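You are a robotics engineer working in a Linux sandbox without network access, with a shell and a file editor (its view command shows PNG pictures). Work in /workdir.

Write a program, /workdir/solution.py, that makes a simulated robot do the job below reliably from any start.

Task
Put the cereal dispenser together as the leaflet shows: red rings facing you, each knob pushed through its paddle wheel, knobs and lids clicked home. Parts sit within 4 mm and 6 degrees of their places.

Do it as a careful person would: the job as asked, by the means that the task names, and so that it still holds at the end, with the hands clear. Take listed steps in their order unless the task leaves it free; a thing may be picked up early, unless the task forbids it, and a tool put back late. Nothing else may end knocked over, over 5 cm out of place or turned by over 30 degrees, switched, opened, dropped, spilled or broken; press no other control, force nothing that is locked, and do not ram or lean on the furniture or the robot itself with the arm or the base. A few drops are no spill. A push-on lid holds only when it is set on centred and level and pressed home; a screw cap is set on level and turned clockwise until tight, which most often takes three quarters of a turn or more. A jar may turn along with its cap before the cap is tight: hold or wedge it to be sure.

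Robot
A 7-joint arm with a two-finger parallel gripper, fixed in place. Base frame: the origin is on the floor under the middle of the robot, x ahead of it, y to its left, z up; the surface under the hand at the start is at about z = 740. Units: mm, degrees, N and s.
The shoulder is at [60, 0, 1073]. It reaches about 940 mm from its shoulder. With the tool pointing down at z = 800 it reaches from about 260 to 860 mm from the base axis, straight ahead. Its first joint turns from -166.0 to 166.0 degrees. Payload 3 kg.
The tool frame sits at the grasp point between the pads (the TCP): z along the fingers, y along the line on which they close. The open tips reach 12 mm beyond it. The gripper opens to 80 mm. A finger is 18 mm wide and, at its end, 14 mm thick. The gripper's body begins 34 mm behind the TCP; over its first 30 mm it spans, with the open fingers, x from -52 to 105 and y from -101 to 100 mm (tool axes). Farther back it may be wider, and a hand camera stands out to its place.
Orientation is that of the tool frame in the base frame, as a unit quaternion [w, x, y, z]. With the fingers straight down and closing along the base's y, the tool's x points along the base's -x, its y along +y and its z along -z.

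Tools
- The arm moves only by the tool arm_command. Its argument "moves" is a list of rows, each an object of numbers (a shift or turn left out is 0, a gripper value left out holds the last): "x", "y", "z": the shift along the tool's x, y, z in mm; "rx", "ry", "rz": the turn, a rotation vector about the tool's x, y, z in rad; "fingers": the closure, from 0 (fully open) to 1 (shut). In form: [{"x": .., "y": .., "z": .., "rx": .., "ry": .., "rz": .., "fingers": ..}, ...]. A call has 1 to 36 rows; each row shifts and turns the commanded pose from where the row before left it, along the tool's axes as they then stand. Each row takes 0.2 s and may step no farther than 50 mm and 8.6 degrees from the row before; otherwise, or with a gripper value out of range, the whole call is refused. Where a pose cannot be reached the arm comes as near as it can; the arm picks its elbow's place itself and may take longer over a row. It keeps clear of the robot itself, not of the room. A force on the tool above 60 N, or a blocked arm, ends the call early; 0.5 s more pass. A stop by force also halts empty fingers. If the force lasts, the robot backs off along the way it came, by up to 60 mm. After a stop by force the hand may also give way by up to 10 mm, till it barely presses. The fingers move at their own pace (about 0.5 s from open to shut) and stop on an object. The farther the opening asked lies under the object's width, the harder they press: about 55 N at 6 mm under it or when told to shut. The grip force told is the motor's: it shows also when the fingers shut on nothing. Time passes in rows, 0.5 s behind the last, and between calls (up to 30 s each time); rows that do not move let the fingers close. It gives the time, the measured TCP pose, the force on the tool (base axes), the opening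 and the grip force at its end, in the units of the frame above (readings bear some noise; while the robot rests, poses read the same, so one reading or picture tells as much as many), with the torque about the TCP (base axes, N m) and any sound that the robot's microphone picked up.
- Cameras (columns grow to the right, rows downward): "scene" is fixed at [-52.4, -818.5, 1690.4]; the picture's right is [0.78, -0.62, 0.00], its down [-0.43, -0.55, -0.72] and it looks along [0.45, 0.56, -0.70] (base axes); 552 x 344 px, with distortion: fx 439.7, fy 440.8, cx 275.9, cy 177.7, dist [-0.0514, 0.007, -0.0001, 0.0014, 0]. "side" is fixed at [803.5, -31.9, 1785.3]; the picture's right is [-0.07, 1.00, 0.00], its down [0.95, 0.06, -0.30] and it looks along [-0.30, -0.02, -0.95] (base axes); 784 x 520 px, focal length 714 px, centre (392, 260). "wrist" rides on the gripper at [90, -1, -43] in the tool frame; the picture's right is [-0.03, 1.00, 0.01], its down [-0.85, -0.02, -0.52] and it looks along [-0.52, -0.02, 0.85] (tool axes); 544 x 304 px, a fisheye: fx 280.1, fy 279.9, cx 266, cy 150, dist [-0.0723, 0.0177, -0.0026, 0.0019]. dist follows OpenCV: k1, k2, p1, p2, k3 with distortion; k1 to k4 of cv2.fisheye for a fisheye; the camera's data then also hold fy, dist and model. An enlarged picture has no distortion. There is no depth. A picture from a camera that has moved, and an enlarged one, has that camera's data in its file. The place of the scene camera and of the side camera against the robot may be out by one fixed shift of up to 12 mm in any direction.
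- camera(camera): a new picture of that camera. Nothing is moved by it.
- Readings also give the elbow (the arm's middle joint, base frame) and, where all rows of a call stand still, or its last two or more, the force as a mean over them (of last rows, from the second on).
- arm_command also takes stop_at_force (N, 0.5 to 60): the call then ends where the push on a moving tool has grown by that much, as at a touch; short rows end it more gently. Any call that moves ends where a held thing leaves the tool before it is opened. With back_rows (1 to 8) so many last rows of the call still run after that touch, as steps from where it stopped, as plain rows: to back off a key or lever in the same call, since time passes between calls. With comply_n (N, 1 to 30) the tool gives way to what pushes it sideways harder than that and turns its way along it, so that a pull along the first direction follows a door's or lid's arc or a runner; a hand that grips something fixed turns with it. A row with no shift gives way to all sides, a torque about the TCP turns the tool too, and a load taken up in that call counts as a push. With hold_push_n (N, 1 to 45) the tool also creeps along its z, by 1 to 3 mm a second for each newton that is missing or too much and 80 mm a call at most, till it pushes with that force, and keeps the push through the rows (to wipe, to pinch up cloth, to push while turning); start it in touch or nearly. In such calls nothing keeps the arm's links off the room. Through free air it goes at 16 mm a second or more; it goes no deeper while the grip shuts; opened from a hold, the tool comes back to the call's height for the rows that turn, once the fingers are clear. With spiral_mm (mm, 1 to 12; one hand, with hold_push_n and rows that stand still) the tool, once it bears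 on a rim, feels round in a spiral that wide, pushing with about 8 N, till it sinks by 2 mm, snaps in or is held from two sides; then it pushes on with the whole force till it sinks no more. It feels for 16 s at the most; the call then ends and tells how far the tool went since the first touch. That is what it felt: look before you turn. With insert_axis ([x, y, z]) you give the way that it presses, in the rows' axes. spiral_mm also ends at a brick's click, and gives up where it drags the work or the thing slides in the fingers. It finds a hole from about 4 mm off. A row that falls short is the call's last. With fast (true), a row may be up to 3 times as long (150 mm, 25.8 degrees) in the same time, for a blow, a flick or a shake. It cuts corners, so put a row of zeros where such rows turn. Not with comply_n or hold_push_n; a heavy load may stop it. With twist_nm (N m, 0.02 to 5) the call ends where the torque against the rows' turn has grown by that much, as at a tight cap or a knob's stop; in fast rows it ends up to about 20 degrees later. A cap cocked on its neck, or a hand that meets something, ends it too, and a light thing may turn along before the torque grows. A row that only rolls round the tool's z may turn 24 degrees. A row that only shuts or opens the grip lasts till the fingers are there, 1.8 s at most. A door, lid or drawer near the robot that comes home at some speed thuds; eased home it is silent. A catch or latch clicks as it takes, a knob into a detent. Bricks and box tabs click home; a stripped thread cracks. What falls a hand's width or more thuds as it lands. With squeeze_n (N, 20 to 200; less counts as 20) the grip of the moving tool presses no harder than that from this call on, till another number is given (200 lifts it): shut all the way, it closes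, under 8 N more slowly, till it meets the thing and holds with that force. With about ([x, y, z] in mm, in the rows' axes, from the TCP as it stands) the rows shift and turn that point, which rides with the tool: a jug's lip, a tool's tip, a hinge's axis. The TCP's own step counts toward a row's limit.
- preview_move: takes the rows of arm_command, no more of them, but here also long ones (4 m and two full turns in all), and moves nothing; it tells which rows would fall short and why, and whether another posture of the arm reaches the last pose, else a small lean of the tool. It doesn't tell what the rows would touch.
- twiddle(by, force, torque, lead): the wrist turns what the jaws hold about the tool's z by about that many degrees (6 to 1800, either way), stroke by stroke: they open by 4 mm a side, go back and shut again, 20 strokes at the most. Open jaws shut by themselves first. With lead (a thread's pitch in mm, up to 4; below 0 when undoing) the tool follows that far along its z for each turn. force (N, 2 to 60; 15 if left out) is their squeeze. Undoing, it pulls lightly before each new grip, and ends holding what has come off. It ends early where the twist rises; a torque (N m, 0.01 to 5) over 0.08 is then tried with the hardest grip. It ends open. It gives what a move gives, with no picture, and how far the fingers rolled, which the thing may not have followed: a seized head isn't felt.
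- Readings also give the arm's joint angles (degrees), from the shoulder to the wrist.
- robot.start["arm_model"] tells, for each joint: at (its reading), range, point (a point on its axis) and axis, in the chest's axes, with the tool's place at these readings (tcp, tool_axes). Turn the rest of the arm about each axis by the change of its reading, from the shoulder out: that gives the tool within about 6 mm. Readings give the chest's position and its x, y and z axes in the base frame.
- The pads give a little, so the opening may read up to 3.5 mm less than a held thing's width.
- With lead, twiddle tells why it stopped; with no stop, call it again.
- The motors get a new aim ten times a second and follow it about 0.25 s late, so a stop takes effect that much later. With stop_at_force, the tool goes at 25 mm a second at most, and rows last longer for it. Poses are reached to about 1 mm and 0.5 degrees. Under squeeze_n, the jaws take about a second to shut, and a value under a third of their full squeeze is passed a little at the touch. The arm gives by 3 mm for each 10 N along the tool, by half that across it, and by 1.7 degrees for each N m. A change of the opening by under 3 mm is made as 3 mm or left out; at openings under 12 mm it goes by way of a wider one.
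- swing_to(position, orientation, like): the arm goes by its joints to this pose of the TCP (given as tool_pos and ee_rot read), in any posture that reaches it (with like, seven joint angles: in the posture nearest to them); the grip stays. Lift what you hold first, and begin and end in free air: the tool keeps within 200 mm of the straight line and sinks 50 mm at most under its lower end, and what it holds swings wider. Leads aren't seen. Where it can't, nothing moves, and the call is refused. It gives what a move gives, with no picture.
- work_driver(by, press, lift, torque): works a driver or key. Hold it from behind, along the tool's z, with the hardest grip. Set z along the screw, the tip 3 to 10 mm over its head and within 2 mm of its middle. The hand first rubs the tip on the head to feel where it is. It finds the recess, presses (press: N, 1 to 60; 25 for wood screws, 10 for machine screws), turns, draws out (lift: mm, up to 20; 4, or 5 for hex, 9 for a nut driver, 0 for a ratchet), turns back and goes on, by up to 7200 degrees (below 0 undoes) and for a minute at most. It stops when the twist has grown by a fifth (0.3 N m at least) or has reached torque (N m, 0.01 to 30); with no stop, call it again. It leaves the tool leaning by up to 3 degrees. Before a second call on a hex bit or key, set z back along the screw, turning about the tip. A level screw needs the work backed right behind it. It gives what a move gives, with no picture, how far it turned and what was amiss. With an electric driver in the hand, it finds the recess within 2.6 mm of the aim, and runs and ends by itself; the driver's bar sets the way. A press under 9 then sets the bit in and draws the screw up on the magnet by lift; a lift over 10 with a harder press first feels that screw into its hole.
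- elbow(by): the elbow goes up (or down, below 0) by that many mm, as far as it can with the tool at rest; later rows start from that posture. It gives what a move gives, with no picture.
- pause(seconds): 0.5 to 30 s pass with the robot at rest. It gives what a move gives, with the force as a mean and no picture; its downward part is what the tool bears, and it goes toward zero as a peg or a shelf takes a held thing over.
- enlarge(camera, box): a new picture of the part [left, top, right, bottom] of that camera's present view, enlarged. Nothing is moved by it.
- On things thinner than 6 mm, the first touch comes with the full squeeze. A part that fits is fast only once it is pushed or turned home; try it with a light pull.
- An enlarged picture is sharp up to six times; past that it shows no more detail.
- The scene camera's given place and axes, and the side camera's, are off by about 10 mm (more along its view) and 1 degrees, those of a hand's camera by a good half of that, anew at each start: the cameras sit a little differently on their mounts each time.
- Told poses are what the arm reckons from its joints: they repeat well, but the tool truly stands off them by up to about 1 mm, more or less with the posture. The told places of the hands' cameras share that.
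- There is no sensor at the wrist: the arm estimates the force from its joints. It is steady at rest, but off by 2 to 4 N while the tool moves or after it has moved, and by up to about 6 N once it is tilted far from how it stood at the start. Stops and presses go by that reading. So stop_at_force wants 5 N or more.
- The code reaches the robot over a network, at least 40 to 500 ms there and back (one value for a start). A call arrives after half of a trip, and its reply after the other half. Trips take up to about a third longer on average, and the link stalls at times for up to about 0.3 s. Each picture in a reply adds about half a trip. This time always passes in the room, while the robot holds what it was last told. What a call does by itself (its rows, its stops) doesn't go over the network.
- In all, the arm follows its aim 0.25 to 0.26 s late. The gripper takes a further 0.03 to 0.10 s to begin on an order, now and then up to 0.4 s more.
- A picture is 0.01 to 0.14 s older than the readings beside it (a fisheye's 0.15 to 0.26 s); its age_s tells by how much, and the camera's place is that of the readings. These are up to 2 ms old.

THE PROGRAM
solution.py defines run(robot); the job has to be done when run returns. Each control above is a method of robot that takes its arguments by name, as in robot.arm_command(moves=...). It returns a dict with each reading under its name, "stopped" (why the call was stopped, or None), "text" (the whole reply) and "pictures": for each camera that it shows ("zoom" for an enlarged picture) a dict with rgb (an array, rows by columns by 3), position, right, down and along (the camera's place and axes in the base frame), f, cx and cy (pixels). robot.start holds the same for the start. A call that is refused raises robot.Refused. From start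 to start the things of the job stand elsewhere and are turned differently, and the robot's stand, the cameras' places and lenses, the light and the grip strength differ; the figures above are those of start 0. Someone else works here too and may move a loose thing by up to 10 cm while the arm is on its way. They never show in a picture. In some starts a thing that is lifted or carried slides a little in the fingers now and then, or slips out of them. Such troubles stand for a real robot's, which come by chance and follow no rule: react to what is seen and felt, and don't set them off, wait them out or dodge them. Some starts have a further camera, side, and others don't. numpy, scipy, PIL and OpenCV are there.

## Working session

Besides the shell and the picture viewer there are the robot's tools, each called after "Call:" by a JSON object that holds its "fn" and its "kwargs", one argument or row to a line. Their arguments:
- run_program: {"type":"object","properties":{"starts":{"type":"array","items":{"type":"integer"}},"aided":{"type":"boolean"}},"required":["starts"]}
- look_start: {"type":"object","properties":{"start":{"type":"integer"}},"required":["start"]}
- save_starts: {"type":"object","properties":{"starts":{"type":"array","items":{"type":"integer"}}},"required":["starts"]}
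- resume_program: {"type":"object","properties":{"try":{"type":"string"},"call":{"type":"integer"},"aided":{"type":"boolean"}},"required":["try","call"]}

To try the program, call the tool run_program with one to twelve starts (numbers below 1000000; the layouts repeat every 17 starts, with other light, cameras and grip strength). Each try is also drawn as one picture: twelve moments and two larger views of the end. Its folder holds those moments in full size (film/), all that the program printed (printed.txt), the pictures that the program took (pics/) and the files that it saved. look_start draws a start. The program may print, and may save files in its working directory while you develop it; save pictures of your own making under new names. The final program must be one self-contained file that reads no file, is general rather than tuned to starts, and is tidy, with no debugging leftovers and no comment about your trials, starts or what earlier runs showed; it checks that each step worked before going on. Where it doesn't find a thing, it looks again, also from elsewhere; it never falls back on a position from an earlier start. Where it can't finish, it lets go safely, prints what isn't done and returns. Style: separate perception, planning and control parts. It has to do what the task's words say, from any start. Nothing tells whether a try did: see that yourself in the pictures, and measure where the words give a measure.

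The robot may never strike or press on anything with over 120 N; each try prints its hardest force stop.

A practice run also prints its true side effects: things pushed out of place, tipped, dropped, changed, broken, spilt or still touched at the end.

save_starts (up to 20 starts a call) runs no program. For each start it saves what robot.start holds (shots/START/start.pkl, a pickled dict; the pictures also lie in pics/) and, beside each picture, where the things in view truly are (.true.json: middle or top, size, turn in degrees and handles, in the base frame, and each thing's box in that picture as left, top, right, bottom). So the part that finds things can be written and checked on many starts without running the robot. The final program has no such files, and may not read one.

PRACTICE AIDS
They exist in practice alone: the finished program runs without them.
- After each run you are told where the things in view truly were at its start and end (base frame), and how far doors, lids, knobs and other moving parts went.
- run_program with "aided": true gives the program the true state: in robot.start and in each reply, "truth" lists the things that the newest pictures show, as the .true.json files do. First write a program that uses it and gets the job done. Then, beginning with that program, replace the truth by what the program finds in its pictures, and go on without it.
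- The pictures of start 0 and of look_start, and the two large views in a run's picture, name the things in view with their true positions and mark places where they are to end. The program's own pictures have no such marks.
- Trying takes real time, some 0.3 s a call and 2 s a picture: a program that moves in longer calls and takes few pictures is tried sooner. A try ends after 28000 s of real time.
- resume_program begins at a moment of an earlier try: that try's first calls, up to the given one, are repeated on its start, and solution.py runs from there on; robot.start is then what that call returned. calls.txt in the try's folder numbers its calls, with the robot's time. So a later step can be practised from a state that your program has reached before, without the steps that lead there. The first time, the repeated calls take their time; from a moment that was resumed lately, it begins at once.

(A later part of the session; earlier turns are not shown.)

```bash
cd /workdir && sed -n 1,420p solution.py
```

```text
"""Puts the cereal dispenser together: stand, tray, chutes, paddle wheels, knobs, hoppers, lids.

The file has five parts: geometry and part models, perception, planning, control, and the job itself.
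Units are mm, degrees and N. A pose is a 4 x 4 matrix in the base frame unless its name says otherwise.
"""
from collections import Counter
from contextlib import suppress
from dataclasses import dataclass, replace
from functools import partial
from itertools import chain, islice, product
from operator import itemgetter

import cv2
import numpy as np
from numpy.linalg import inv, norm
from scipy.optimize import least_squares
from scipy.spatial import ConvexHull
from scipy.spatial.transform import Rotation

# ======================================================================================================
# Geometry
# ======================================================================================================

UP = np.array([0.0, 0.0, 1.0])


def pose(position=(0, 0, 0), axes=None):
    matrix = np.eye(4)
    matrix[:3, 3] = position
    if axes is not None:
        matrix[:3, :3] = axes
    return matrix


def shift(x=0.0, y=0.0, z=0.0):
    return pose((x, y, z))


def turn(axis, degrees):
    return pose(axes=Rotation.from_euler(axis, degrees, degrees=True).as_matrix())


def nudge(step):
    """The pose that shifts by step[:3] and turns by the rotation vector step[3:]."""
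    return pose(step[:3], cv2.Rodrigues(np.radians(np.asarray(step[3:6], float)))[0])


def step_between(start, end):
    """The shift and rotation vector, in the axes of start, that lead to end."""
    change = inv(start) @ end
    return np.r_[change[:3, 3], Rotation.from_matrix(change[:3, :3]).as_rotvec(degrees=True)]


def gap(one, other):
    """Distance and angle between two poses."""
    step = step_between(one, other)
    return norm(step[:3]), norm(step[3:])


def carry(matrix, points):
    return np.asarray(points, float) @ matrix[:3, :3].T + matrix[:3, 3]


def unit(vectors):
    return vectors / np.maximum(norm(vectors, axis=-1, keepdims=True), 1e-12)


def wrap(degrees, period=360.0):
    return (degrees + period / 2) % period - period / 2


def bearing(vector):
    return np.degrees(np.arctan2(vector[1], vector[0]))


def heading(matrix):
    return bearing(matrix[:3, 0])


def lean(matrix):
    return np.degrees(np.arccos(np.clip(matrix[2, 2], -1, 1)))


def upright(position, yaw):
    return pose(position) @ turn("z", yaw)


def lattice(low, high, spacing):
    """Points on the faces of a box."""
    points = np.array(list(product(*(np.linspace(a, b, 2 + int((b - a) / spacing)) for a, b in zip(low, high)))))
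    return points[np.any((points == low) | (points == high), axis=1)]


class Shape:
    """A body of flat faces, which tells where a camera sees its outline, creases and marks."""

    def __init__(self):
        self.triangles = np.zeros((0, 3, 3))
        self.edges = np.zeros((0, 4, 3))  # start, end and the normals of the two faces that meet there
        self.sharp = np.zeros(0, bool)

    def loft(self, rings, place=np.eye(4), creases=True):
        """Adds the closed skin over rings of points that run anticlockwise, from the outside's bottom up."""
        rings = carry(place, np.array(rings))
        caps = [np.broadcast_to(ring.mean(0), ring.shape) for ring in (rings[0], rings[-1])]
        here = np.concatenate([[caps[0]], rings, [caps[1]]])
        ahead = np.roll(here, -1, axis=1)
        normals = unit(np.cross(ahead[1:] - here[:-1], here[1:] - ahead[:-1]))
        for corners in ((here[:-1], ahead[:-1], ahead[1:]), (here[:-1], ahead[1:], here[1:])):
            faces = np.stack(corners, 2).reshape(-1, 3, 3)
            area = norm(np.cross(faces[:, 1] - faces[:, 0], faces[:, 2] - faces[:, 0]), axis=1)
            self.triangles = np.concatenate([self.triangles, faces[area > 1e-6]])
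        for sides in ((here[1:-1], ahead[1:-1], normals[:-1], normals[1:]),
                      (here[1:-2], here[2:-1], normals[1:-1], np.roll(normals, 1, axis=1)[1:-1])):
            edges = np.stack(sides, 2).reshape(-1, 4, 3)
            flatness = np.sum(edges[:, 2] * edges[:, 3], 1)
            bent = flatness < 0.9999
            self._add(edges[bent], (flatness[bent] < 0.6) & creases)
        return self

    def mark(self, ring, place=np.eye(4)):
        """Adds a closed line drawn on a face; it shows from the side on which it runs anticlockwise."""
        ring = carry(place, ring)
        ahead = np.roll(ring, -1, axis=0)
        normal = np.broadcast_to(unit(np.cross(ring, ahead).sum(0)), ring.shape)
        self._add(np.stack([ring, ahead, normal, normal], 1), np.ones(len(ring), bool))
        return self

    def without_edges(self):
        """Makes what is there so far only hide things."""
        self.edges, self.sharp = self.edges[:0], self.sharp[:0]
        return self

    def _add(self, edges, sharp):
        self.edges = np.concatenate([self.edges, edges])
        self.sharp = np.concatenate([self.sharp, sharp])

    def outline(self, eye, spacing):
        """Evenly spaced points on the edges that the eye sees, and the edges' directions there."""
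        facing = np.einsum("ij,ikj->ik", eye - self.edges[:, 0], self.edges[:, 2:]) > 0
        shown = self.edges[(facing[:, 0] != facing[:, 1]) | self.sharp & facing.any(1)]
        spans = shown[:, 1] - shown[:, 0]
        lengths = norm(np.cross(spans, unit(shown[:, 0] - eye)), axis=1)
        ends = np.cumsum(lengths)
        spots = np.arange(spacing / 2, ends[-1] if len(ends) else 0, spacing)
        which = np.searchsorted(ends, spots)
        points = shown[which, 1] - ((ends[which] - spots) / lengths[which])[:, None] * spans[which]
        seen = ~self.hides(eye, points)
        return points[seen], unit(spans[which])[seen]

    def hides(self, eye, points):
        """Which of the points lie behind the body."""
        faces = self.triangles - eye
        faces = faces[np.linalg.det(faces) < -1e-6]
        if not len(faces) or not len(points):
            return np.zeros(len(points), bool)
        shares = (inv(faces.transpose(0, 2, 1)).reshape(-1, 3) @ (points - eye).T).reshape(len(faces), 3, -1)
        return ((shares.min(1) > -1e-9) & (shares.sum(1) > 1.002)).any(0)


def oblong(half_x, half_y, z, corner=0.0):
    """A level rectangle, with round corners if a radius is given."""
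    signs = np.array([(1, 1), (-1, 1), (-1, -1), (1, -1)])
    angles = np.radians(90 * np.arange(4)[:, None] + (np.linspace(0, 90, 4) if corner else [0]))
    arcs = corner * np.stack([np.cos(angles), np.sin(angles)], -1)
    points = (signs[:, None] * (half_x - corner, half_y - corner) + arcs).reshape(-1, 2)
    return np.c_[points, np.full(len(points), z)]


def circle(radius, z, sides=32):
    angles = np.arange(sides) * 2 * np.pi / sides
    return np.c_[radius * np.cos(angles), radius * np.sin(angles), np.full(sides, z)]


def squares(*profile):
    return [oblong(half, half, z) for half, z in profile]


def circles(*profile):
    return [circle(radius, z) for radius, z in profile]


def slab(half_x, half_y, bottom, top, corner=0.0):
    return [oblong(half_x, half_y, z, corner) for z in (bottom, top)]


def pillow(half_x, half_y, bottom, top, radius):
    """A box with all its edges rounded."""
    angles = np.radians([2, 30, 60, 90])
    lower = list(zip(radius * (1 - np.sin(angles)), radius * (1 - np.cos(angles))))
    profile = [(inset, bottom + rise) for inset, rise in lower] + [(inset, top - rise) for inset, rise in lower[::-1]]
    return [oblong(half_x - inset, half_y - inset, z, radius - inset) for inset, z in profile]


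# ======================================================================================================
# The parts, at the kit's nominal size. In each part's frame z is up and x points to the dispenser's back.
# ======================================================================================================

ALONG_X = turn("y", 90)
RING = shift(-28, 0, 47) @ turn("y", -90)
BRIGHT, DARK, PALE, RED, BLUE = (0.33, 0.33, 0.33), (-0.33, -0.33, -0.33), (0, -2.2, 3), (1, -1, 0), (-1, 0, 1)


def stand_shape():
    shape = Shape().loft(pillow(77.5, 125, 0, 16, 5.5)).loft(slab(50, 96, 103, 115, 8.3), shift(18.6))
    shape.loft(slab(10, 44.5, 16, 103, 2.5), shift(56.5), creases=False)
    for side in (-1, 1):
        shape.loft(pillow(55, 4, 14, 25, 2), shift(-10.5, side * 105.5))
        shape.mark(oblong(18.45, 18.45, 115), shift(2.55, side * 56))
    return shape


def tray_shape():
    """Its walls mirror the table, so only the rim counts."""
    shape = Shape().loft(slab(55, 100, 0, 17.5, 4.5)).without_edges()
    return shape.mark(oblong(54.6, 99.6, 17.5, 4)).mark(oblong(52.8, 97.8, 17.5, 2))


def chute_shape():
    shape = Shape().loft(squares((28, 20), (28, 60))).mark(oblong(23.9, 23.9, 60))
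    return shape.loft(squares((16, 0), (18, 2), (18, 20)), creases=False)


def wheel_shape():
    """Its paddles stand at any angle, so only the end discs count."""
    shape = Shape().loft(circles((21, -20), (21, 20)), ALONG_X).without_edges()
    for end in (ALONG_X, inv(ALONG_X)):
        shape.loft(circles((22.45, 20), (22.45, 23)), end).mark(circle(6.4, 23), end)
    return shape


def knob_shape():
    shaft = circles((6, 10.7), (6, 19.1), (3.95, 19.1), (3.95, 65.9), (1.9, 69.5))
    return Shape().loft(pillow(10.75, 20.75, -7.8, 7.8, 3.75)).loft(shaft, ALONG_X)


def hopper_shape():
    profile = squares((32.2, 0), (32.2, 7.5), (26.5, 7.5), (26.5, 38.5), (42.8, 58), (42.8, 135.4))
    return Shape().loft(profile, creases=False)


def lid_shape():
    plate = [oblong(half, half, z, 2) for half, z in ((44, 8), (44, 11.8), (41.9, 14))]
    shape = Shape().loft(plate, creases=False).loft(squares((37, 0), (39.5, 2.5), (39.5, 8)), creases=False)
    return shape.loft(circles((11.2, 14), (11.2, 32), (10.6, 33.4), (9.2, 34)), creases=False)


def finger_shape():
    """The pad and the tip of the finger on the tool's +y side, with the gripping face at y = 0."""
    return Shape().loft(slab(8, 5, -5.8, 9.5), shift(-0.2, 4.9))


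def finger_places(opening):
    return [turn("z", yaw) @ shift(y=opening / 2) for yaw in (0, 180)]


@dataclass(eq=False)
class Lie:
    """A way in which a part rests, and how it then looks from above."""
    place: np.ndarray  # the part's pose in a level frame on the table
    symmetry: int  # it looks the same after this turn about the vertical
    plan_height: float = 0  # the height over the table at which it shows its plan; a clear part shows none
    plan: list = ()  # rectangles: middle along x, half sizes, and 1, or -1 for the opposite tint
    steady: bool = True  # whether it can be put on the bare table that way


@dataclass(eq=False)
class Kind:
    name: str
    count: int
    shape: Shape
    boxes: list  # lowest and highest corner of each box that the part fills
    spins: list  # the turns after which its shape is the same
    tint: tuple  # weights of red, green and blue in which it stands out from the table; None for a mirror
    lies: list  # first the one in which it is laid out, then those into which it may fall
    clear: float = 0.45  # the least support of a fit that is believed
    stray: float = 150  # how far from the kit it may get
    host: "Kind" = None  # what it is fitted to
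    seat: tuple = (0, 0, 0)  # its origin in the host's frame, on the left side

    def __post_init__(self):
        self.bulk = np.concatenate([lattice(low, high, 20) for low, high in self.boxes])


def spins(about_z=360, about_x=360):
    return [turn("x", roll) @ turn("z", yaw) for roll in range(0, 360, about_x) for yaw in range(0, 360, about_z)]


ON_SIDE, UPSIDE_DOWN = turn("y", 90), turn("y", 180)
STAND = Kind("stand", 1, stand_shape(),
             [((-78, -125, 0), (78, 125, 16)), ((46, -45, 16), (67, 45, 103)), ((-32, -96, 103), (69, 96, 115)),
              ((-66, -110, 16), (45, -101, 25)), ((-66, 101, 16), (45, 110, 25)), ((-16, -74, 90), (21, 74, 103))],
             spins(), BLUE, [Lie(shift(), 360, 9, [(0, 77, 124, 1)])], clear=0.25)
TRAY = Kind("crumb tray", 1, tray_shape(), [((-55, -100, 0), (55, 100, 18))],
            spins(180), None, [Lie(shift(), 180, 16, [(0, 54, 99, 1)])], clear=0.25, host=STAND, seat=(-10, 0, 16))
CHUTE = Kind("chute", 2, chute_shape(), [((-28, -28, 20), (28, 28, 60)), ((-18, -18, 0), (18, 18, 20))],
             spins(90), BRIGHT,
             [Lie(shift(), 90, 60, [(0, 28.5, 28.5, 1), (0, 23.5, 23.5, -1)]),
              Lie(shift(-35, 0, 14.8) @ turn("y", 61), 360, 48, [(0, 31, 28, 1), (17, 12, 24, -1)], steady=False),
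              Lie(shift(-40, 0, 28) @ ON_SIDE, 360, 50, [(0, 20, 28, 1), (-30, 10, 18, 1)]),
              Lie(shift(z=60) @ UPSIDE_DOWN, 90, 40, [(0, 28.5, 28.5, 1)])],
             host=STAND, seat=(2.55, 56, 95))
WHEEL = Kind("paddle wheel", 2, wheel_shape(), [((-23, -22, -15), (23, 22, 15)), ((-23, -15, -22), (23, 15, 22))],
             spins(180, 30), RED,
             [Lie(shift(z=30), 180, 33, [(0, 24, 23, 1)], steady=False),
              Lie(shift(z=22.45), 180, 25, [(0, 24, 23, 1)], steady=False),
              Lie(shift(z=23) @ ON_SIDE, 90, 38, [(0, 22, 22, 1)])],
             clear=0.38, host=CHUTE, seat=(0, 0, 47))
KNOB = Kind("wing knob", 2, knob_shape(), [((-11, -21, -8), (11, 21, 8)), ((11, -5, -5), (70, 5, 5))],
            spins(about_x=180), DARK,
            [Lie(shift(z=7.8), 360, 8, [(0, 11.5, 21.5, 1), (41, 29, 4, -1)]),
             Lie(shift(z=21.9) @ turn("y", 16) @ turn("x", 90), 360, 22, [(0, 14, 8.5, 1)], steady=False),
             Lie(shift(z=10.75) @ turn("y", -90), 180, 11, [(0, 8.5, 21.5, 1)], steady=False)],
            clear=0.4, host=CHUTE, seat=(-47.1, 0, 47))
HOPPER = Kind("hopper", 2, hopper_shape(), [((-43, -43, 45), (43, 43, 135)), ((-32, -32, 0), (32, 32, 45))],
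              spins(90), PALE,
              [Lie(shift(), 90), Lie(shift(-96, 0, 42.8) @ ON_SIDE, 360), Lie(shift(z=135.4) @ UPSIDE_DOWN, 90),
               *(Lie(shift(-96, 0, 58.5) @ turn("x", roll) @ ON_SIDE, 360, steady=False) for roll in (30, 60))],
              clear=0.35, stray=290, host=CHUTE, seat=(0, 0, 52.5))
LID = Kind("lid", 2, lid_shape(), [((-44, -44, 0), (44, 44, 14)), ((-11, -11, 14), (11, 11, 34))],
           spins(90), DARK,
           [Lie(shift(), 90, 10, [(0, 44, 44, 1)]),
            Lie(shift(z=33.9) @ turn("y", 211.7), 360, 28, [(-5, 38.5, 44, 1)], steady=False),
            Lie(shift(z=34) @ UPSIDE_DOWN, 90, 25, [(0, 44, 44, 1)], steady=False)],
           clear=0.38, host=HOPPER, seat=(0, 0, 127.4))
KINDS = (STAND, TRAY, CHUTE, WHEEL, KNOB, HOPPER, LID)  # in the leaflet's order

FINGER = finger_shape()
FINGER_BULK = Shape().loft([oblong(half_x, half_y, z) + (0, y, 0) for half_x, half_y, y, z in
                            ((12, 12, 16, -40), (11, 11, 16, -22), (10, 8.5, 8, -6), (10, 8, 7.5, 11))])


@dataclass(eq=False)
class Part:
    kind: Kind
    pose: np.ndarray
    side: int = None  # once it belongs to the dispenser: 1 on the left, -1 on the right, 0 in the middle


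class Scene:
    """What is known of the work: the table's height, the kit's size and where its parts are."""

    def __init__(self):
        self.table = 740.0
        self.scale = 1.0
        self.parts = []
        self.wall = shift(y=2000)  # a frame on the table's left end, with y pointing into the wall there
        self.spread = np.zeros((1, 3))  # the lines that bound the robot and the kit as it was laid out
        self.spots = []  # level frames on the bare table where parts have lain
        self.held = None
        self.in_hand = None  # the held part's pose in the tool's frame

    def sized(self, matrix):
        return matrix @ np.diag([self.scale] * 3 + [1])

    def bulk(self, kind, place):
        return carry(self.sized(place), kind.bulk)

    def of_kind(self, kind, sides=(None, -1, 0, 1)):
        return [part for part in self.parts if part.kind is kind and part.side in sides]

    def middle(self, part):
        return self.bulk(part.kind, part.pose).mean(0)

    def top(self, part):
        return self.bulk(part.kind, part.pose)[:, 2].max()

    def lie_of(self, part):
        """The lie that the part is nearest to, and the level frame of that lie."""
        frames = [(lie, part.pose @ spin @ inv(pose(self.scale * lie.place[:3, 3], lie.place[:3, :3])))
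                  for lie, spin in product(part.kind.lies, part.kind.spins)]
        return min(frames, key=lambda entry: round(lean(entry[1])))

    def laid(self, lie, spot, yaw):
        """The pose of a part that lies at the spot: on the table, on the stand's foot or, if a knob, on a lid."""
        low, steps = np.array([[*spot[:2], self.table + 8]]), {STAND: 17, LID: 14 * (lie in KNOB.lies)}
        under = [steps[part.kind] for part in self.parts if part.kind in steps and self.distance_to(part, low)[0] == 0]
        floor = upright((*spot[:2], self.table + self.scale * max(under, default=0)), yaw)
        return floor @ pose(self.scale * lie.place[:3, 3], lie.place[:3, :3])

    def let_fall(self, part):
        """Lowers the part onto what is under it."""
        points = self.bulk(part.kind, part.pose)
        falls = np.linspace(0, points[:, 2].min() - self.table, 100)
        fall = next((fall for fall in falls if self.distance(points - fall * UP, part).min() == 0), falls[-1])
        part.pose = shift(z=-fall) @ part.pose

    def may_hold(self, kind, points):
        """Where a missing part of that kind can be: near the kit, and not in a loose part or in its like."""
        flat = np.reshape(points, (-1, 3))
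        free = [self.distance_to(part, flat) > (2 if kind is KNOB and part.kind is LID else 8) for part in self.parts
                if part.side is None or part.kind is kind and kind.count > 1]
        near = (self.overhang(flat) < kind.stray) & (self.wall_gap(flat) > 0)
        return np.all([near, *free], axis=0).reshape(points.shape[:-1])

    def can_be(self, part):
        """Whether a loose part's pose is possible: not sunk into the table, nor into the stand unless it goes there."""
        middle = self.middle(part)
        core = middle + 0.8 * (self.bulk(part.kind, part.pose) - middle)
        return (carry(self.sized(part.pose), part.kind.shape.triangles)[..., 2].min() > self.table - 6
                and (part.kind.host is STAND or self.distance_to(self.of_kind(STAND)[0], core).min() > 0))

    def missing(self):
        return [kind for kind in KINDS if len(self.of_kind(kind)) < kind.count]

    def host(self, kind, side):
        return self.of_kind(kind.host, (0, side))[0]

    def seat(self, kind, side):
        return self.host(kind, side).pose @ pose(self.scale * np.multiply(kind.seat, (1, side, 1)))

    def group(self, part):
        """The parts that move as one with it: the stand takes along what is fitted to it."""
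        return [other for other in self.parts if other.side is not None] if part.kind is STAND else [part]

    def move(self, part, place):
        """Gives the part a new pose. What is fitted to it goes along to its seat."""
        part.pose = place
        for other in self.parts:
            if other.kind.host is part.kind and other.side is not None and part.side in (0, other.side):
```

Call:
{"fn": "run_program", "kwargs": {
  "starts": [270,271,272,273,274,275,276,277,278,279,280,281],
  "aided": false
}}

```text
start 270: the program ran to its end; ended at 1525 s after 847 calls; force stops 0; side effects: none; picture: runs/081_start270/film.png
truly, at the start (base frame, mm): dispenser stand middle [521.0, 123.0, 803.0], turned 99.0 degrees; crumb tray middle [364.0, 135.0, 758.0], turned -85.0 degrees; chute middle [352.0, 370.0, 778.0], turned -66.0 degrees; paddle wheel middle [452.0, 414.0, 778.0], turned -101.0 degrees; clear hopper middle [559.0, 398.0, 812.0], turned -69.0 degrees; chute middle [343.0, 496.0, 778.0], turned -54.0 degrees; paddle wheel middle [437.0, 341.0, 778.0], turned 75.0 degrees; clear hopper middle [501.0, 535.0, 812.0], turned 89.0 degrees; wing knob middle [340.0, -6.0, 757.0], turned -71.0 degrees; square lid middle [545.0, -144.0, 765.0], turned -49.0 degrees; wing knob middle [393.0, -105.0, 757.0], turned -108.0 degrees; square lid middle [387.0, -227.0, 765.0], turned -130.0 degrees; wheel rest middle [444.0, 377.0, 756.0], turned -101.0 degrees
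truly, at the end (base frame, mm): dispenser stand middle [559.0, 174.0, 803.0], turned -82.0 degrees; crumb tray middle [550.0, 173.0, 773.0], turned 98.0 degrees; chute middle [569.0, 123.0, 866.0], turned -82.0 degrees; paddle wheel middle [556.0, 227.0, 882.0], turned -82.0 degrees; clear hopper middle [555.0, 227.0, 950.0], turned -82.0 degrees; chute middle [555.0, 227.0, 866.0], turned -82.0 degrees; paddle wheel middle [570.0, 123.0, 881.0], turned 98.0 degrees; clear hopper middle [569.0, 123.0, 950.0], turned 8.0 degrees; wing knob middle [553.0, 121.0, 882.0], turned -82.0 degrees; square lid middle [569.0, 123.0, 1022.0], turned 7.0 degrees; wing knob middle [538.0, 225.0, 882.0], turned -82.0 degrees; square lid middle [555.0, 227.0, 1022.0], turned 8.0 degrees
Setback: the stand slipped out of the fingers.
Setback: the stand is not where it was.
Setback: the lid slipped out of the fingers.
Setback: the arm was stopped on its way.
The dispenser is put together.

start 271: the program ran to its end; ended at 922 s after 492 calls; force stops 0; side effects: none; picture: runs/081_start271/film.png
truly, at the start (base frame, mm): dispenser stand middle [563.0, -120.0, 802.0], turned -98.0 degrees; crumb tray middle [391.0, -66.0, 750.0], turned -91.0 degrees; chute middle [359.0, 114.0, 773.0], turned -103.0 degrees; paddle wheel middle [520.0, 216.0, 773.0], turned -125.0 degrees; clear hopper middle [655.0, 153.0, 813.0], turned -97.0 degrees; chute middle [380.0, 244.0, 773.0], turned -91.0 degrees; paddle wheel middle [469.0, 147.0, 773.0], turned -124.0 degrees; clear hopper middle [704.0, 285.0, 813.0], turned -23.0 degrees; wing knob middle [368.0, -232.0, 749.0], turned -102.0 degrees; square lid middle [563.0, -384.0, 758.0], turned 170.0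 degrees; wing knob middle [406.0, -310.0, 749.0], turned -90.0 degrees; square lid middle [359.0, -406.0, 758.0], turned -94.0 degrees
truly, at the end (base frame, mm): dispenser stand middle [563.0, -120.0, 802.0], turned -98.0 degrees; crumb tray middle [551.0, -118.0, 767.0], turned -98.0 degrees; chute middle [574.0, -60.0, 875.0], turned -98.0 degrees; paddle wheel middle [575.0, -60.0, 893.0], turned -98.0 degrees; clear hopper middle [558.0, -180.0, 973.0], turned -98.0 degrees; chute middle [557.0, -180.0, 875.0], turned -98.0 degrees; paddle wheel middle [558.0, -180.0, 893.0], turned 82.0 degrees; clear hopper middle [575.0, -60.0, 973.0], turned -99.0 degrees; wing knob middle [555.0, -57.0, 894.0], turned -98.0 degrees; square lid middle [558.0, -180.0, 1056.0], turned 172.0 degrees; wing knob middle [538.0, -177.0, 894.0], turned -98.0 degrees; square lid middle [575.0, -60.0, 1056.0], turned -9.0 degrees
The dispenser is put together.

start 272: the program ran to its end; ended at 1116 s after 594 calls; force stops 0; side effects: none; picture: runs/081_start272/film.png
truly, at the start (base frame, mm): dispenser stand middle [599.0, -103.0, 798.0], turned -96.0 degrees; crumb tray middle [417.0, -48.0, 749.0], turned 81.0 degrees; chute middle [417.0, 179.0, 770.0], turned -95.0 degrees; paddle wheel middle [549.0, 245.0, 770.0], turned 87.0 degrees; clear hopper middle [658.0, 156.0, 808.0], turned -23.0 degrees; chute middle [461.0, 256.0, 770.0], turned -74.0 degrees; paddle wheel middle [544.0, 165.0, 770.0], turned 87.0 degrees; clear hopper middle [669.0, 302.0, 808.0], turned 43.0 degrees; wing knob middle [389.0, -242.0, 748.0], turned -118.0 degrees; square lid middle [595.0, -339.0, 757.0], turned -96.0 degrees; wing knob middle [317.0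, -316.0, 748.0], turned -92.0 degrees; square lid middle [425.0, -343.0, 757.0], turned -105.0 degrees; thumb nut middle [364.0, -480.0, 749.0], turned -75.0 degrees; thumb nut middle [306.0, -496.0, 749.0], turned -129.0 degrees
truly, at the end (base frame, mm): dispenser stand middle [600.0, -103.0, 798.0], turned -96.0 degrees; crumb tray middle [590.0, -100.0, 765.0], turned 84.0 degrees; chute middle [609.0, -48.0, 865.0], turned -96.0 degrees; paddle wheel middle [610.0, -48.0, 882.0], turned 84.0 degrees; clear hopper middle [598.0, -158.0, 956.0], turned -7.0 degrees; chute middle [597.0, -159.0, 865.0], turned -97.0 degrees; paddle wheel middle [597.0, -159.0, 882.0], turned 83.0 degrees; clear hopper middle [609.0, -48.0, 956.0], turned -96.0 degrees; wing knob middle [591.0, -46.0, 882.0], turned -96.0 degrees; square lid middle [598.0, -158.0, 1033.0], turned -97.0 degrees; wing knob middle [579.0, -157.0, 882.0], turned -97.0 degrees; square lid middle [609.0, -48.0, 1033.0], turned -6.0 degrees
Setback: the wing knob is not where it was.
The dispenser is put together.

start 273: the program ran to its end; ended at 925 s after 610 calls; force stops 0; side effects: none; picture: runs/081_start273/film.png
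truly, at the start (base frame, mm): dispenser stand middle [699.0, 112.0, 799.0], turned -76.0 degrees; crumb tray middle [506.0, 79.0, 753.0], turned -94.0 degrees; chute middle [515.0, 244.0, 773.0], turned -113.0 degrees; paddle wheel middle [549.0, 393.0, 773.0], turned 86.0 degrees; clear hopper middle [896.0, 205.0, 808.0], turned -143.0 degrees; chute middle [463.0, 412.0, 773.0], turned -105.0 degrees; paddle wheel middle [545.0, 318.0, 773.0], turned 86.0 degrees; clear hopper middle [682.0, 434.0, 808.0], turned 83.0 degrees; wing knob middle [448.0, -68.0, 752.0], turned -92.0 degrees; square lid middle [689.0, -116.0, 761.0], turned 150.0 degrees; wing knob middle [512.0, -130.0, 752.0], turned -99.0 degrees; square lid middle [577.0, -239.0, 761.0], turned -171.0 degrees; thumb nut middle [495.0, -336.0, 753.0], turned -91.0 degrees
truly, at the end (base frame, mm): dispenser stand middle [699.0, 112.0, 799.0], turned -76.0 degrees; crumb tray middle [690.0, 108.0, 768.0], turned -76.0 degrees; chute middle [714.0, 62.0, 862.0], turned -76.0 degrees; paddle wheel middle [690.0, 164.0, 877.0], turned 103.0 degrees; clear hopper middle [690.0, 163.0, 947.0], turned -167.0 degrees; chute middle [690.0, 163.0, 862.0], turned -77.0 degrees; paddle wheel middle [715.0, 62.0, 877.0], turned -76.0 degrees; clear hopper middle [714.0, 61.0, 947.0], turned 104.0 degrees; wing knob middle [673.0, 159.0, 878.0], turned -77.0 degrees; square lid middle [690.0, 163.0, 1018.0], turned -167.0 degrees; wing knob middle [698.0, 58.0, 878.0], turned 104.0 degrees; square lid middle [713.0, 61.0, 1018.0], turned -166.0 degrees
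Setback: the wing knob slipped out of the fingers.
Setback: the lid slipped out of the fingers.
The dispenser is put together.

start 274: the program ran to its end; ended at 875 s after 567 calls; force stops 0; side effects: none; picture: runs/081_start274/film.png
truly, at the start (base frame, mm): dispenser stand middle [522.0, 242.0, 798.0], turned -83.0 degrees; crumb tray middle [356.0, 185.0, 746.0], turned -75.0 degrees; chute middle [314.0, 401.0, 768.0], turned -46.0 degrees; paddle wheel middle [410.0, 512.0, 768.0], turned 104.0 degrees; clear hopper middle [528.0, 498.0, 808.0], turned -2.0 degrees; chute middle [272.0, 537.0, 768.0], turned -119.0 degrees; paddle wheel middle [430.0, 429.0, 768.0], turned 104.0 degrees; clear hopper middle [555.0, 626.0, 808.0], turned 8.0 degrees; wing knob middle [412.0, 38.0, 744.0], turned -35.0 degrees; square lid middle [569.0, 31.0, 754.0], turned -91.0 degrees; wing knob middle [409.0, -62.0, 744.0], turned -85.0 degrees; square lid middle [524.0, -145.0, 754.0], turned -113.0 degrees
truly, at the end (base frame, mm): dispenser stand middle [522.0, 242.0, 798.0], turned -83.0 degrees; crumb tray middle [511.0, 240.0, 763.0], turned -82.0 degrees; chute middle [533.0, 183.0, 870.0], turned -83.0 degrees; paddle wheel middle [518.0, 302.0, 888.0], turned 97.0 degrees; clear hopper middle [532.0, 184.0, 967.0], turned 7.0 degrees; chute middle [517.0, 302.0, 870.0], turned -83.0 degrees; paddle wheel middle [534.0, 183.0, 888.0], turned 97.0 degrees; clear hopper middle [518.0, 303.0, 967.0], turned -83.0 degrees; wing knob middle [514.0, 181.0, 888.0], turned -83.0 degrees; square lid middle [532.0, 184.0, 1049.0], turned -83.0 degrees; wing knob middle [498.0, 300.0, 888.0], turned -83.0 degrees; square lid middle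 [518.0, 303.0, 1049.0], turned -83.0 degrees
The dispenser is put together.

start 275: the program ran to its end; ended at 811 s after 523 calls; force stops 0; side effects: none; picture: runs/081_start275/film.png
truly, at the start (base frame, mm): dispenser stand middle [745.0, -11.0, 800.0], turned 76.0 degrees; crumb tray middle [574.0, 90.0, 751.0], turned -83.0 degrees; chute middle [508.0, 280.0, 773.0], turned -85.0 degrees; paddle wheel middle [680.0, 363.0, 773.0], turned 103.0 degrees; clear hopper middle [884.0, 381.0, 810.0], turned 92.0 degrees; chute middle [587.0, 455.0, 773.0], turned -113.0 degrees; paddle wheel middle [698.0, 284.0, 773.0], turned 103.0 degrees; clear hopper middle [754.0, 470.0, 810.0], turned 110.0 degrees; wing knob middle [540.0, -87.0, 750.0], turned -105.0 degrees; square lid middle [718.0, -282.0, 759.0], turned 37.0 degrees; wing knob middle [554.0, -172.0, 750.0], turned -109.0 degrees; square lid middle [448.0, -233.0, 759.0], turned 172.0 degrees
truly, at the end (base frame, mm): dispenser stand middle [746.0, -12.0, 800.0], turned -104.0 degrees; crumb tray middle [736.0, -9.0, 768.0], turned -104.0 degrees; chute middle [735.0, -68.0, 869.0], turned -104.0 degrees; paddle wheel middle [763.0, 42.0, 885.0], turned 76.0 degrees; clear hopper middle [763.0, 42.0, 960.0], turned -14.0 degrees; chute middle [762.0, 42.0, 869.0], turned -104.0 degrees; paddle wheel middle [736.0, -68.0, 885.0], turned 76.0 degrees; clear hopper middle [734.0, -68.0, 960.0], turned -14.0 degrees; wing knob middle [744.0, 47.0, 886.0], turned -104.0 degrees; square lid middle [763.0, 42.0, 1037.0], turned 77.0 degrees; wing knob middle [717.0, -63.0, 886.0], turned -104.0 degrees; square lid middle [734.0, -68.0, 1037.0], turned -104.0 degrees
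The dispenser is put together.

start 276: the program ran to its end; ended at 863 s after 545 calls; force stops 0; side effects: none; picture: runs/081_start276/film.png
truly, at the start (base frame, mm): dispenser stand middle [694.0, 72.0, 804.0], turned -75.0 degrees; crumb tray middle [513.0, 32.0, 757.0], turned -62.0 degrees; chute middle [426.0, 266.0, 778.0], turned -79.0 degrees; paddle wheel middle [567.0, 344.0, 778.0], turned 82.0 degrees; clear hopper middle [834.0, 345.0, 814.0], turned 40.0 degrees; chute middle [560.0, 453.0, 778.0], turned -36.0 degrees; paddle wheel middle [561.0, 267.0, 778.0], turned 82.0 degrees; clear hopper middle [697.0, 453.0, 814.0], turned -154.0 degrees; wing knob middle [489.0, -129.0, 756.0], turned -72.0 degrees; square lid middle [760.0, -235.0, 765.0], turned -62.0 degrees; wing knob middle [545.0, -262.0, 756.0], turned -95.0 degrees; square lid middle [602.0, -171.0, 765.0], turned -105.0 degrees; wheel rest middle [567.0, 306.0, 755.0], turned -98.0 degrees
truly, at the end (base frame, mm): dispenser stand middle [694.0, 72.0, 804.0], turned -75.0 degrees; crumb tray middle [684.0, 69.0, 773.0], turned -75.0 degrees; chute middle [709.0, 20.0, 871.0], turned -76.0 degrees; paddle wheel middle [710.0, 20.0, 887.0], turned -76.0 degrees; clear hopper middle [681.0, 126.0, 959.0], turned 14.0 degrees; chute middle [682.0, 126.0, 871.0], turned -76.0 degrees; paddle wheel middle [683.0, 126.0, 887.0], turned -76.0 degrees; clear hopper middle [709.0, 19.0, 959.0], turned 104.0 degrees; wing knob middle [665.0, 121.0, 887.0], turned -76.0 degrees; square lid middle [709.0, 19.0, 1034.0], turned 14.0 degrees; wing knob middle [692.0, 16.0, 887.0], turned -76.0 degrees; square lid middle [681.0, 126.0, 1034.0], turned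 -76.0 degrees
Setback: the hopper slipped out of the fingers.
The dispenser is put together.

start 277: the program ran to its end; ended at 985 s after 569 calls; force stops 0; side effects: none; picture: runs/081_start277/film.png
truly, at the start (base frame, mm): dispenser stand middle [624.0, 183.0, 798.0], turned -90.0 degrees; crumb tray middle [369.0, 113.0, 747.0], turned -76.0 degrees; chute middle [304.0, 290.0, 769.0], turned -50.0 degrees; paddle wheel middle [408.0, 449.0, 769.0], turned 81.0 degrees; clear hopper middle [525.0, 412.0, 809.0], turned -94.0 degrees; chute middle [274.0, 451.0, 769.0], turned -58.0 degrees; paddle wheel middle [395.0, 366.0, 769.0], turned 81.0 degrees; clear hopper middle [648.0, 411.0, 809.0], turned 4.0 degrees; wing knob middle [374.0, -68.0, 746.0], turned -106.0 degrees; square lid middle [662.0, -55.0, 756.0], turned -162.0 degrees; wing knob middle [468.0, -211.0, 746.0], turned -79.0 degrees; square lid middle [623.0, -204.0, 756.0], turned -174.0 degrees; wheel rest middle [402.0, 408.0, 745.0], turned -99.0 degrees
truly, at the end (base frame, mm): dispenser stand middle [624.0, 183.0, 798.0], turned -90.0 degrees; crumb tray middle [613.0, 182.0, 764.0], turned -90.0 degrees; chute middle [627.0, 125.0, 869.0], turned -90.0 degrees; paddle wheel middle [629.0, 242.0, 887.0], turned 90.0 degrees; clear hopper middle [627.0, 125.0, 964.0], turned -90.0 degrees; chute middle [628.0, 242.0, 869.0], turned -90.0 degrees; paddle wheel middle [628.0, 125.0, 887.0], turned 90.0 degrees; clear hopper middle [627.0, 241.0, 964.0], turned -90.0 degrees; wing knob middle [609.0, 242.0, 887.0], turned -90.0 degrees; square lid middle [627.0, 125.0, 1045.0], turned -91.0 degrees; wing knob middle [608.0, 125.0, 887.0],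 turned -90.0 degrees; square lid middle [627.0, 241.0, 1045.0], turned -90.0 degrees
Setback: the wing knob slipped out of the fingers.
The dispenser is put together.

start 278: the program ran to its end; ended at 961 s after 561 calls; force stops 0; side effects: none; picture: runs/081_start278/film.png
truly, at the start (base frame, mm): dispenser stand middle [701.0, -6.0, 788.0], turned -99.0 degrees; crumb tray middle [521.0, 13.0, 743.0], turned -72.0 degrees; chute middle [498.0, 171.0, 763.0], turned -74.0 degrees; paddle wheel middle [600.0, 409.0, 763.0], turned 102.0 degrees; clear hopper middle [865.0, 278.0, 798.0], turned -139.0 degrees; chute middle [484.0, 317.0, 763.0], turned -91.0 degrees; paddle wheel middle [609.0, 334.0, 763.0], turned 99.0 degrees; clear hopper middle [698.0, 352.0, 798.0], turned 102.0 degrees; wing knob middle [467.0, -126.0, 742.0], turned -79.0 degrees; square lid middle [702.0, -242.0, 750.0], turned 126.0 degrees; wing knob middle [459.0, -241.0, 742.0], turned -67.0 degrees; square lid middle [592.0, -193.0, 750.0], turned 167.0 degrees
truly, at the end (base frame, mm): dispenser stand middle [701.0, -6.0, 788.0], turned -99.0 degrees; crumb tray middle [691.0, -4.0, 758.0], turned -99.0 degrees; chute middle [695.0, -58.0, 852.0], turned -99.0 degrees; paddle wheel middle [712.0, 45.0, 867.0], turned 81.0 degrees; clear hopper middle [710.0, 45.0, 936.0], turned 171.0 degrees; chute middle [711.0, 45.0, 852.0], turned -99.0 degrees; paddle wheel middle [696.0, -59.0, 867.0], turned 81.0 degrees; clear hopper middle [694.0, -58.0, 936.0], turned 81.0 degrees; wing knob middle [694.0, 48.0, 868.0], turned -99.0 degrees; square lid middle [694.0, -58.0, 1008.0], turned 170.0 degrees; wing knob middle [678.0, -56.0, 868.0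], turned -99.0 degrees; square lid middle [710.0, 45.0, 1008.0], turned 170.0 degrees
Setback: the wing knob is not where it was.
The dispenser is put together.

start 279: the program ran to its end; ended at 831 s after 534 calls; force stops 0; side effects: none; picture: runs/081_start279/film.png
truly, at the start (base frame, mm): dispenser stand middle [736.0, 99.0, 804.0], turned -107.0 degrees; crumb tray middle [542.0, 179.0, 753.0], turned -98.0 degrees; chute middle [546.0, 341.0, 775.0], turned -88.0 degrees; paddle wheel middle [727.0, 381.0, 775.0], turned 58.0 degrees; clear hopper middle [894.0, 298.0, 815.0], turned 8.0 degrees; chute middle [585.0, 488.0, 775.0], turned -96.0 degrees; paddle wheel middle [681.0, 310.0, 775.0], turned 58.0 degrees; clear hopper middle [798.0, 493.0, 815.0], turned 159.0 degrees; wing knob middle [517.0, -5.0, 752.0], turned -117.0 degrees; square lid middle [757.0, -226.0, 761.0], turned 165.0 degrees; wing knob middle [501.0, -131.0, 752.0], turned -97.0 degrees; square lid middle [634.0, -158.0, 761.0], turned -89.0 degrees
truly, at the end (base frame, mm): dispenser stand middle [736.0, 99.0, 804.0], turned -107.0 degrees; crumb tray middle [726.0, 103.0, 770.0], turned -107.0 degrees; chute middle [721.0, 40.0, 876.0], turned -107.0 degrees; paddle wheel middle [722.0, 40.0, 894.0], turned 73.0 degrees; clear hopper middle [722.0, 41.0, 972.0], turned -17.0 degrees; chute middle [757.0, 154.0, 876.0], turned -107.0 degrees; paddle wheel middle [758.0, 153.0, 894.0], turned 73.0 degrees; clear hopper middle [757.0, 153.0, 972.0], turned 73.0 degrees; wing knob middle [739.0, 160.0, 894.0], turned -107.0 degrees; square lid middle [722.0, 41.0, 1054.0], turned 163.0 degrees; wing knob middle [703.0, 46.0, 894.0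], turned -107.0 degrees; square lid middle [757.0, 153.0, 1054.0], turned -108.0 degrees
Setback: the hopper is not where it was.
The dispenser is put together.

start 280: the program ran to its end; ended at 1056 s after 658 calls; force stops 0; side effects: none; picture: runs/081_start280/film.png
truly, at the start (base frame, mm): dispenser stand middle [564.0, 233.0, 793.0], turned -81.0 degrees; crumb tray middle [381.0, 252.0, 741.0], turned -86.0 degrees; chute middle [273.0, 449.0, 764.0], turned -77.0 degrees; paddle wheel middle [395.0, 522.0, 764.0], turned 97.0 degrees; clear hopper middle [759.0, 535.0, 804.0], turned -175.0 degrees; chute middle [336.0, 637.0, 764.0], turned -81.0 degrees; paddle wheel middle [405.0, 437.0, 764.0], turned 97.0 degrees; clear hopper middle [526.0, 621.0, 804.0], turned -4.0 degrees; wing knob middle [403.0, 80.0, 740.0], turned -41.0 degrees; square lid middle [670.0, 3.0, 750.0], turned 98.0 degrees; wing knob middle [477.0, 11.0, 740.0], turned -63.0 degrees; square lid middle [532.0, -50.0, 750.0], turned -133.0 degrees; wheel rest middle [400.0, 479.0, 739.0], turned -83.0 degrees
truly, at the end (base frame, mm): dispenser stand middle [566.0, 233.0, 793.0], turned -80.0 degrees; crumb tray middle [555.0, 233.0, 759.0], turned -80.0 degrees; chute middle [579.0, 176.0, 865.0], turned -80.0 degrees; paddle wheel middle [580.0, 176.0, 883.0], turned 100.0 degrees; clear hopper middle [558.0, 292.0, 962.0], turned 99.0 degrees; chute middle [559.0, 292.0, 865.0], turned -81.0 degrees; paddle wheel middle [560.0, 293.0, 883.0], turned 99.0 degrees; clear hopper middle [580.0, 176.0, 962.0], turned -80.0 degrees; wing knob middle [560.0, 172.0, 883.0], turned -80.0 degrees; square lid middle [580.0, 176.0, 1044.0],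 turned -171.0 degrees; wing knob middle [540.0, 289.0, 883.0], turned -81.0 degrees; square lid middle [558.0, 292.0, 1044.0], turned -80.0 degrees
Setback: the chute slipped out of the fingers.
The dispenser is put together.

start 281: the program ran to its end; ended at 1036 s after 578 calls; force stops 0; side effects: none; picture: runs/081_start281/film.png
truly, at the start (base frame, mm): dispenser stand middle [550.0, 95.0, 803.0], turned -78.0 degrees; crumb tray middle [375.0, 49.0, 758.0], turned -78.0 degrees; chute middle [339.0, 262.0, 777.0], turned -64.0 degrees; paddle wheel middle [433.0, 368.0, 778.0], turned 101.0 degrees; clear hopper middle [623.0, 310.0, 813.0], turned 162.0 degrees; chute middle [322.0, 428.0, 777.0], turned -83.0 degrees; paddle wheel middle [447.0, 295.0, 778.0], turned 101.0 degrees; clear hopper middle [552.0, 431.0, 813.0], turned 84.0 degrees; wing knob middle [414.0, -93.0, 757.0], turned -87.0 degrees; square lid middle [551.0, -104.0, 765.0], turned -21.0 degrees; wing knob middle [373.0, -164.0, 757.0], turned -82.0 degrees; square lid middle [442.0, -251.0, 765.0], turned 54.0 degrees; wheel rest middle [440.0, 331.0, 756.0], turned -79.0 degrees; leaflet middle [838.0, -95.0, 886.0], turned -85.0 degrees
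truly, at the end (base frame, mm): dispenser stand middle [554.0, 96.0, 803.0], turned -78.0 degrees; crumb tray middle [544.0, 94.0, 773.0], turned 102.0 degrees; chute middle [567.0, 44.0, 866.0], turned -78.0 degrees; paddle wheel middle [546.0, 148.0, 882.0], turned 102.0 degrees; clear hopper middle [567.0, 44.0, 951.0], turned 102.0 degrees; chute middle [545.0, 148.0, 866.0], turned -78.0 degrees; paddle wheel middle [568.0, 44.0, 882.0], turned -78.0 degrees; clear hopper middle [545.0, 148.0, 951.0], turned 11.0 degrees; wing knob middle [551.0, 41.0, 882.0], turned -78.0 degrees; square lid middle [567.0, 44.0, 1023.0], turned 102.0 degrees; wing knob middle [528.0, 144.0, 882.0], turned -78.0 degrees; square lid middle [545.0, 148.0, 1023.0], turned 101.0 degrees
Setback: the wing knob is not where it was.
The dispenser is put together.
```

```bash
cd /workdir && ls runs/081_start270 | head -20; cat runs/081_start270/printed.txt; grep -n -i -E "stop|block|left the|thud|click" runs/081_start270/calls.txt | cut -c1-220 | grep -v "stop_at_force" | head -30; head -c 900 runs/081_start270/calls.txt
```

```text
calls.txt
film
film.png
pics
printed.txt
solution.py
Setback: the stand slipped out of the fingers.
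Setback: the stand is not where it was.
Setback: the lid slipped out of the fingers.
Setback: the arm was stopped on its way.
The dispenser is put together.
1 1.1 s arm_command
2 4.5 s swing_to
3 5.9 s pause
4 6.2 s camera
5 8.4 s swing_to
6 9.7 s pause
7 10.0 s camera
8 12.7 s swing_to
9 14.0 s pause
10 14.3 s camera
11 14.8 s enlarge
12 17.1 s arm_command
13 18.5 s pause
14 18.7 s enlarge
15 20.1 s arm_command
16 23.9 s swing_to
17 25.2 s pause
18 25.5 s enlarge
19 28.4 s swing_to
20 29.7 s pause
21 30.0 s enlarge
22 33.3 s swing_to
23 34.6 s pause
24 34.9 s enlarge
25 38.3 s swing_to
26 39.6 s pause
27 39.9 s enlarge
28 43.1 s arm_command
29 48.3 s swing_to
30 49.6 s pause
31 49.9 s camera
32 52.4 s swing_to
33 53.7 s pause
34 54.0 s camera
35 55.8 s swing_to
36 57.2 s pause
37 57.5 s camera
38 59.6 s swing_to
39 61.0 s pause
40 61.3 s camera
41 63.8 s swing_to
42 65.1 s pause
43 65.5 s camera
44 67.0 s swing_to
45 68.3 s pause
46 68.6 s camera
47 81.2 s swing_to
48 82.5 s pause
49 82.8 s enlarge
50 85.8 s swing_to
51 87.1 s pause
52 87.4
```

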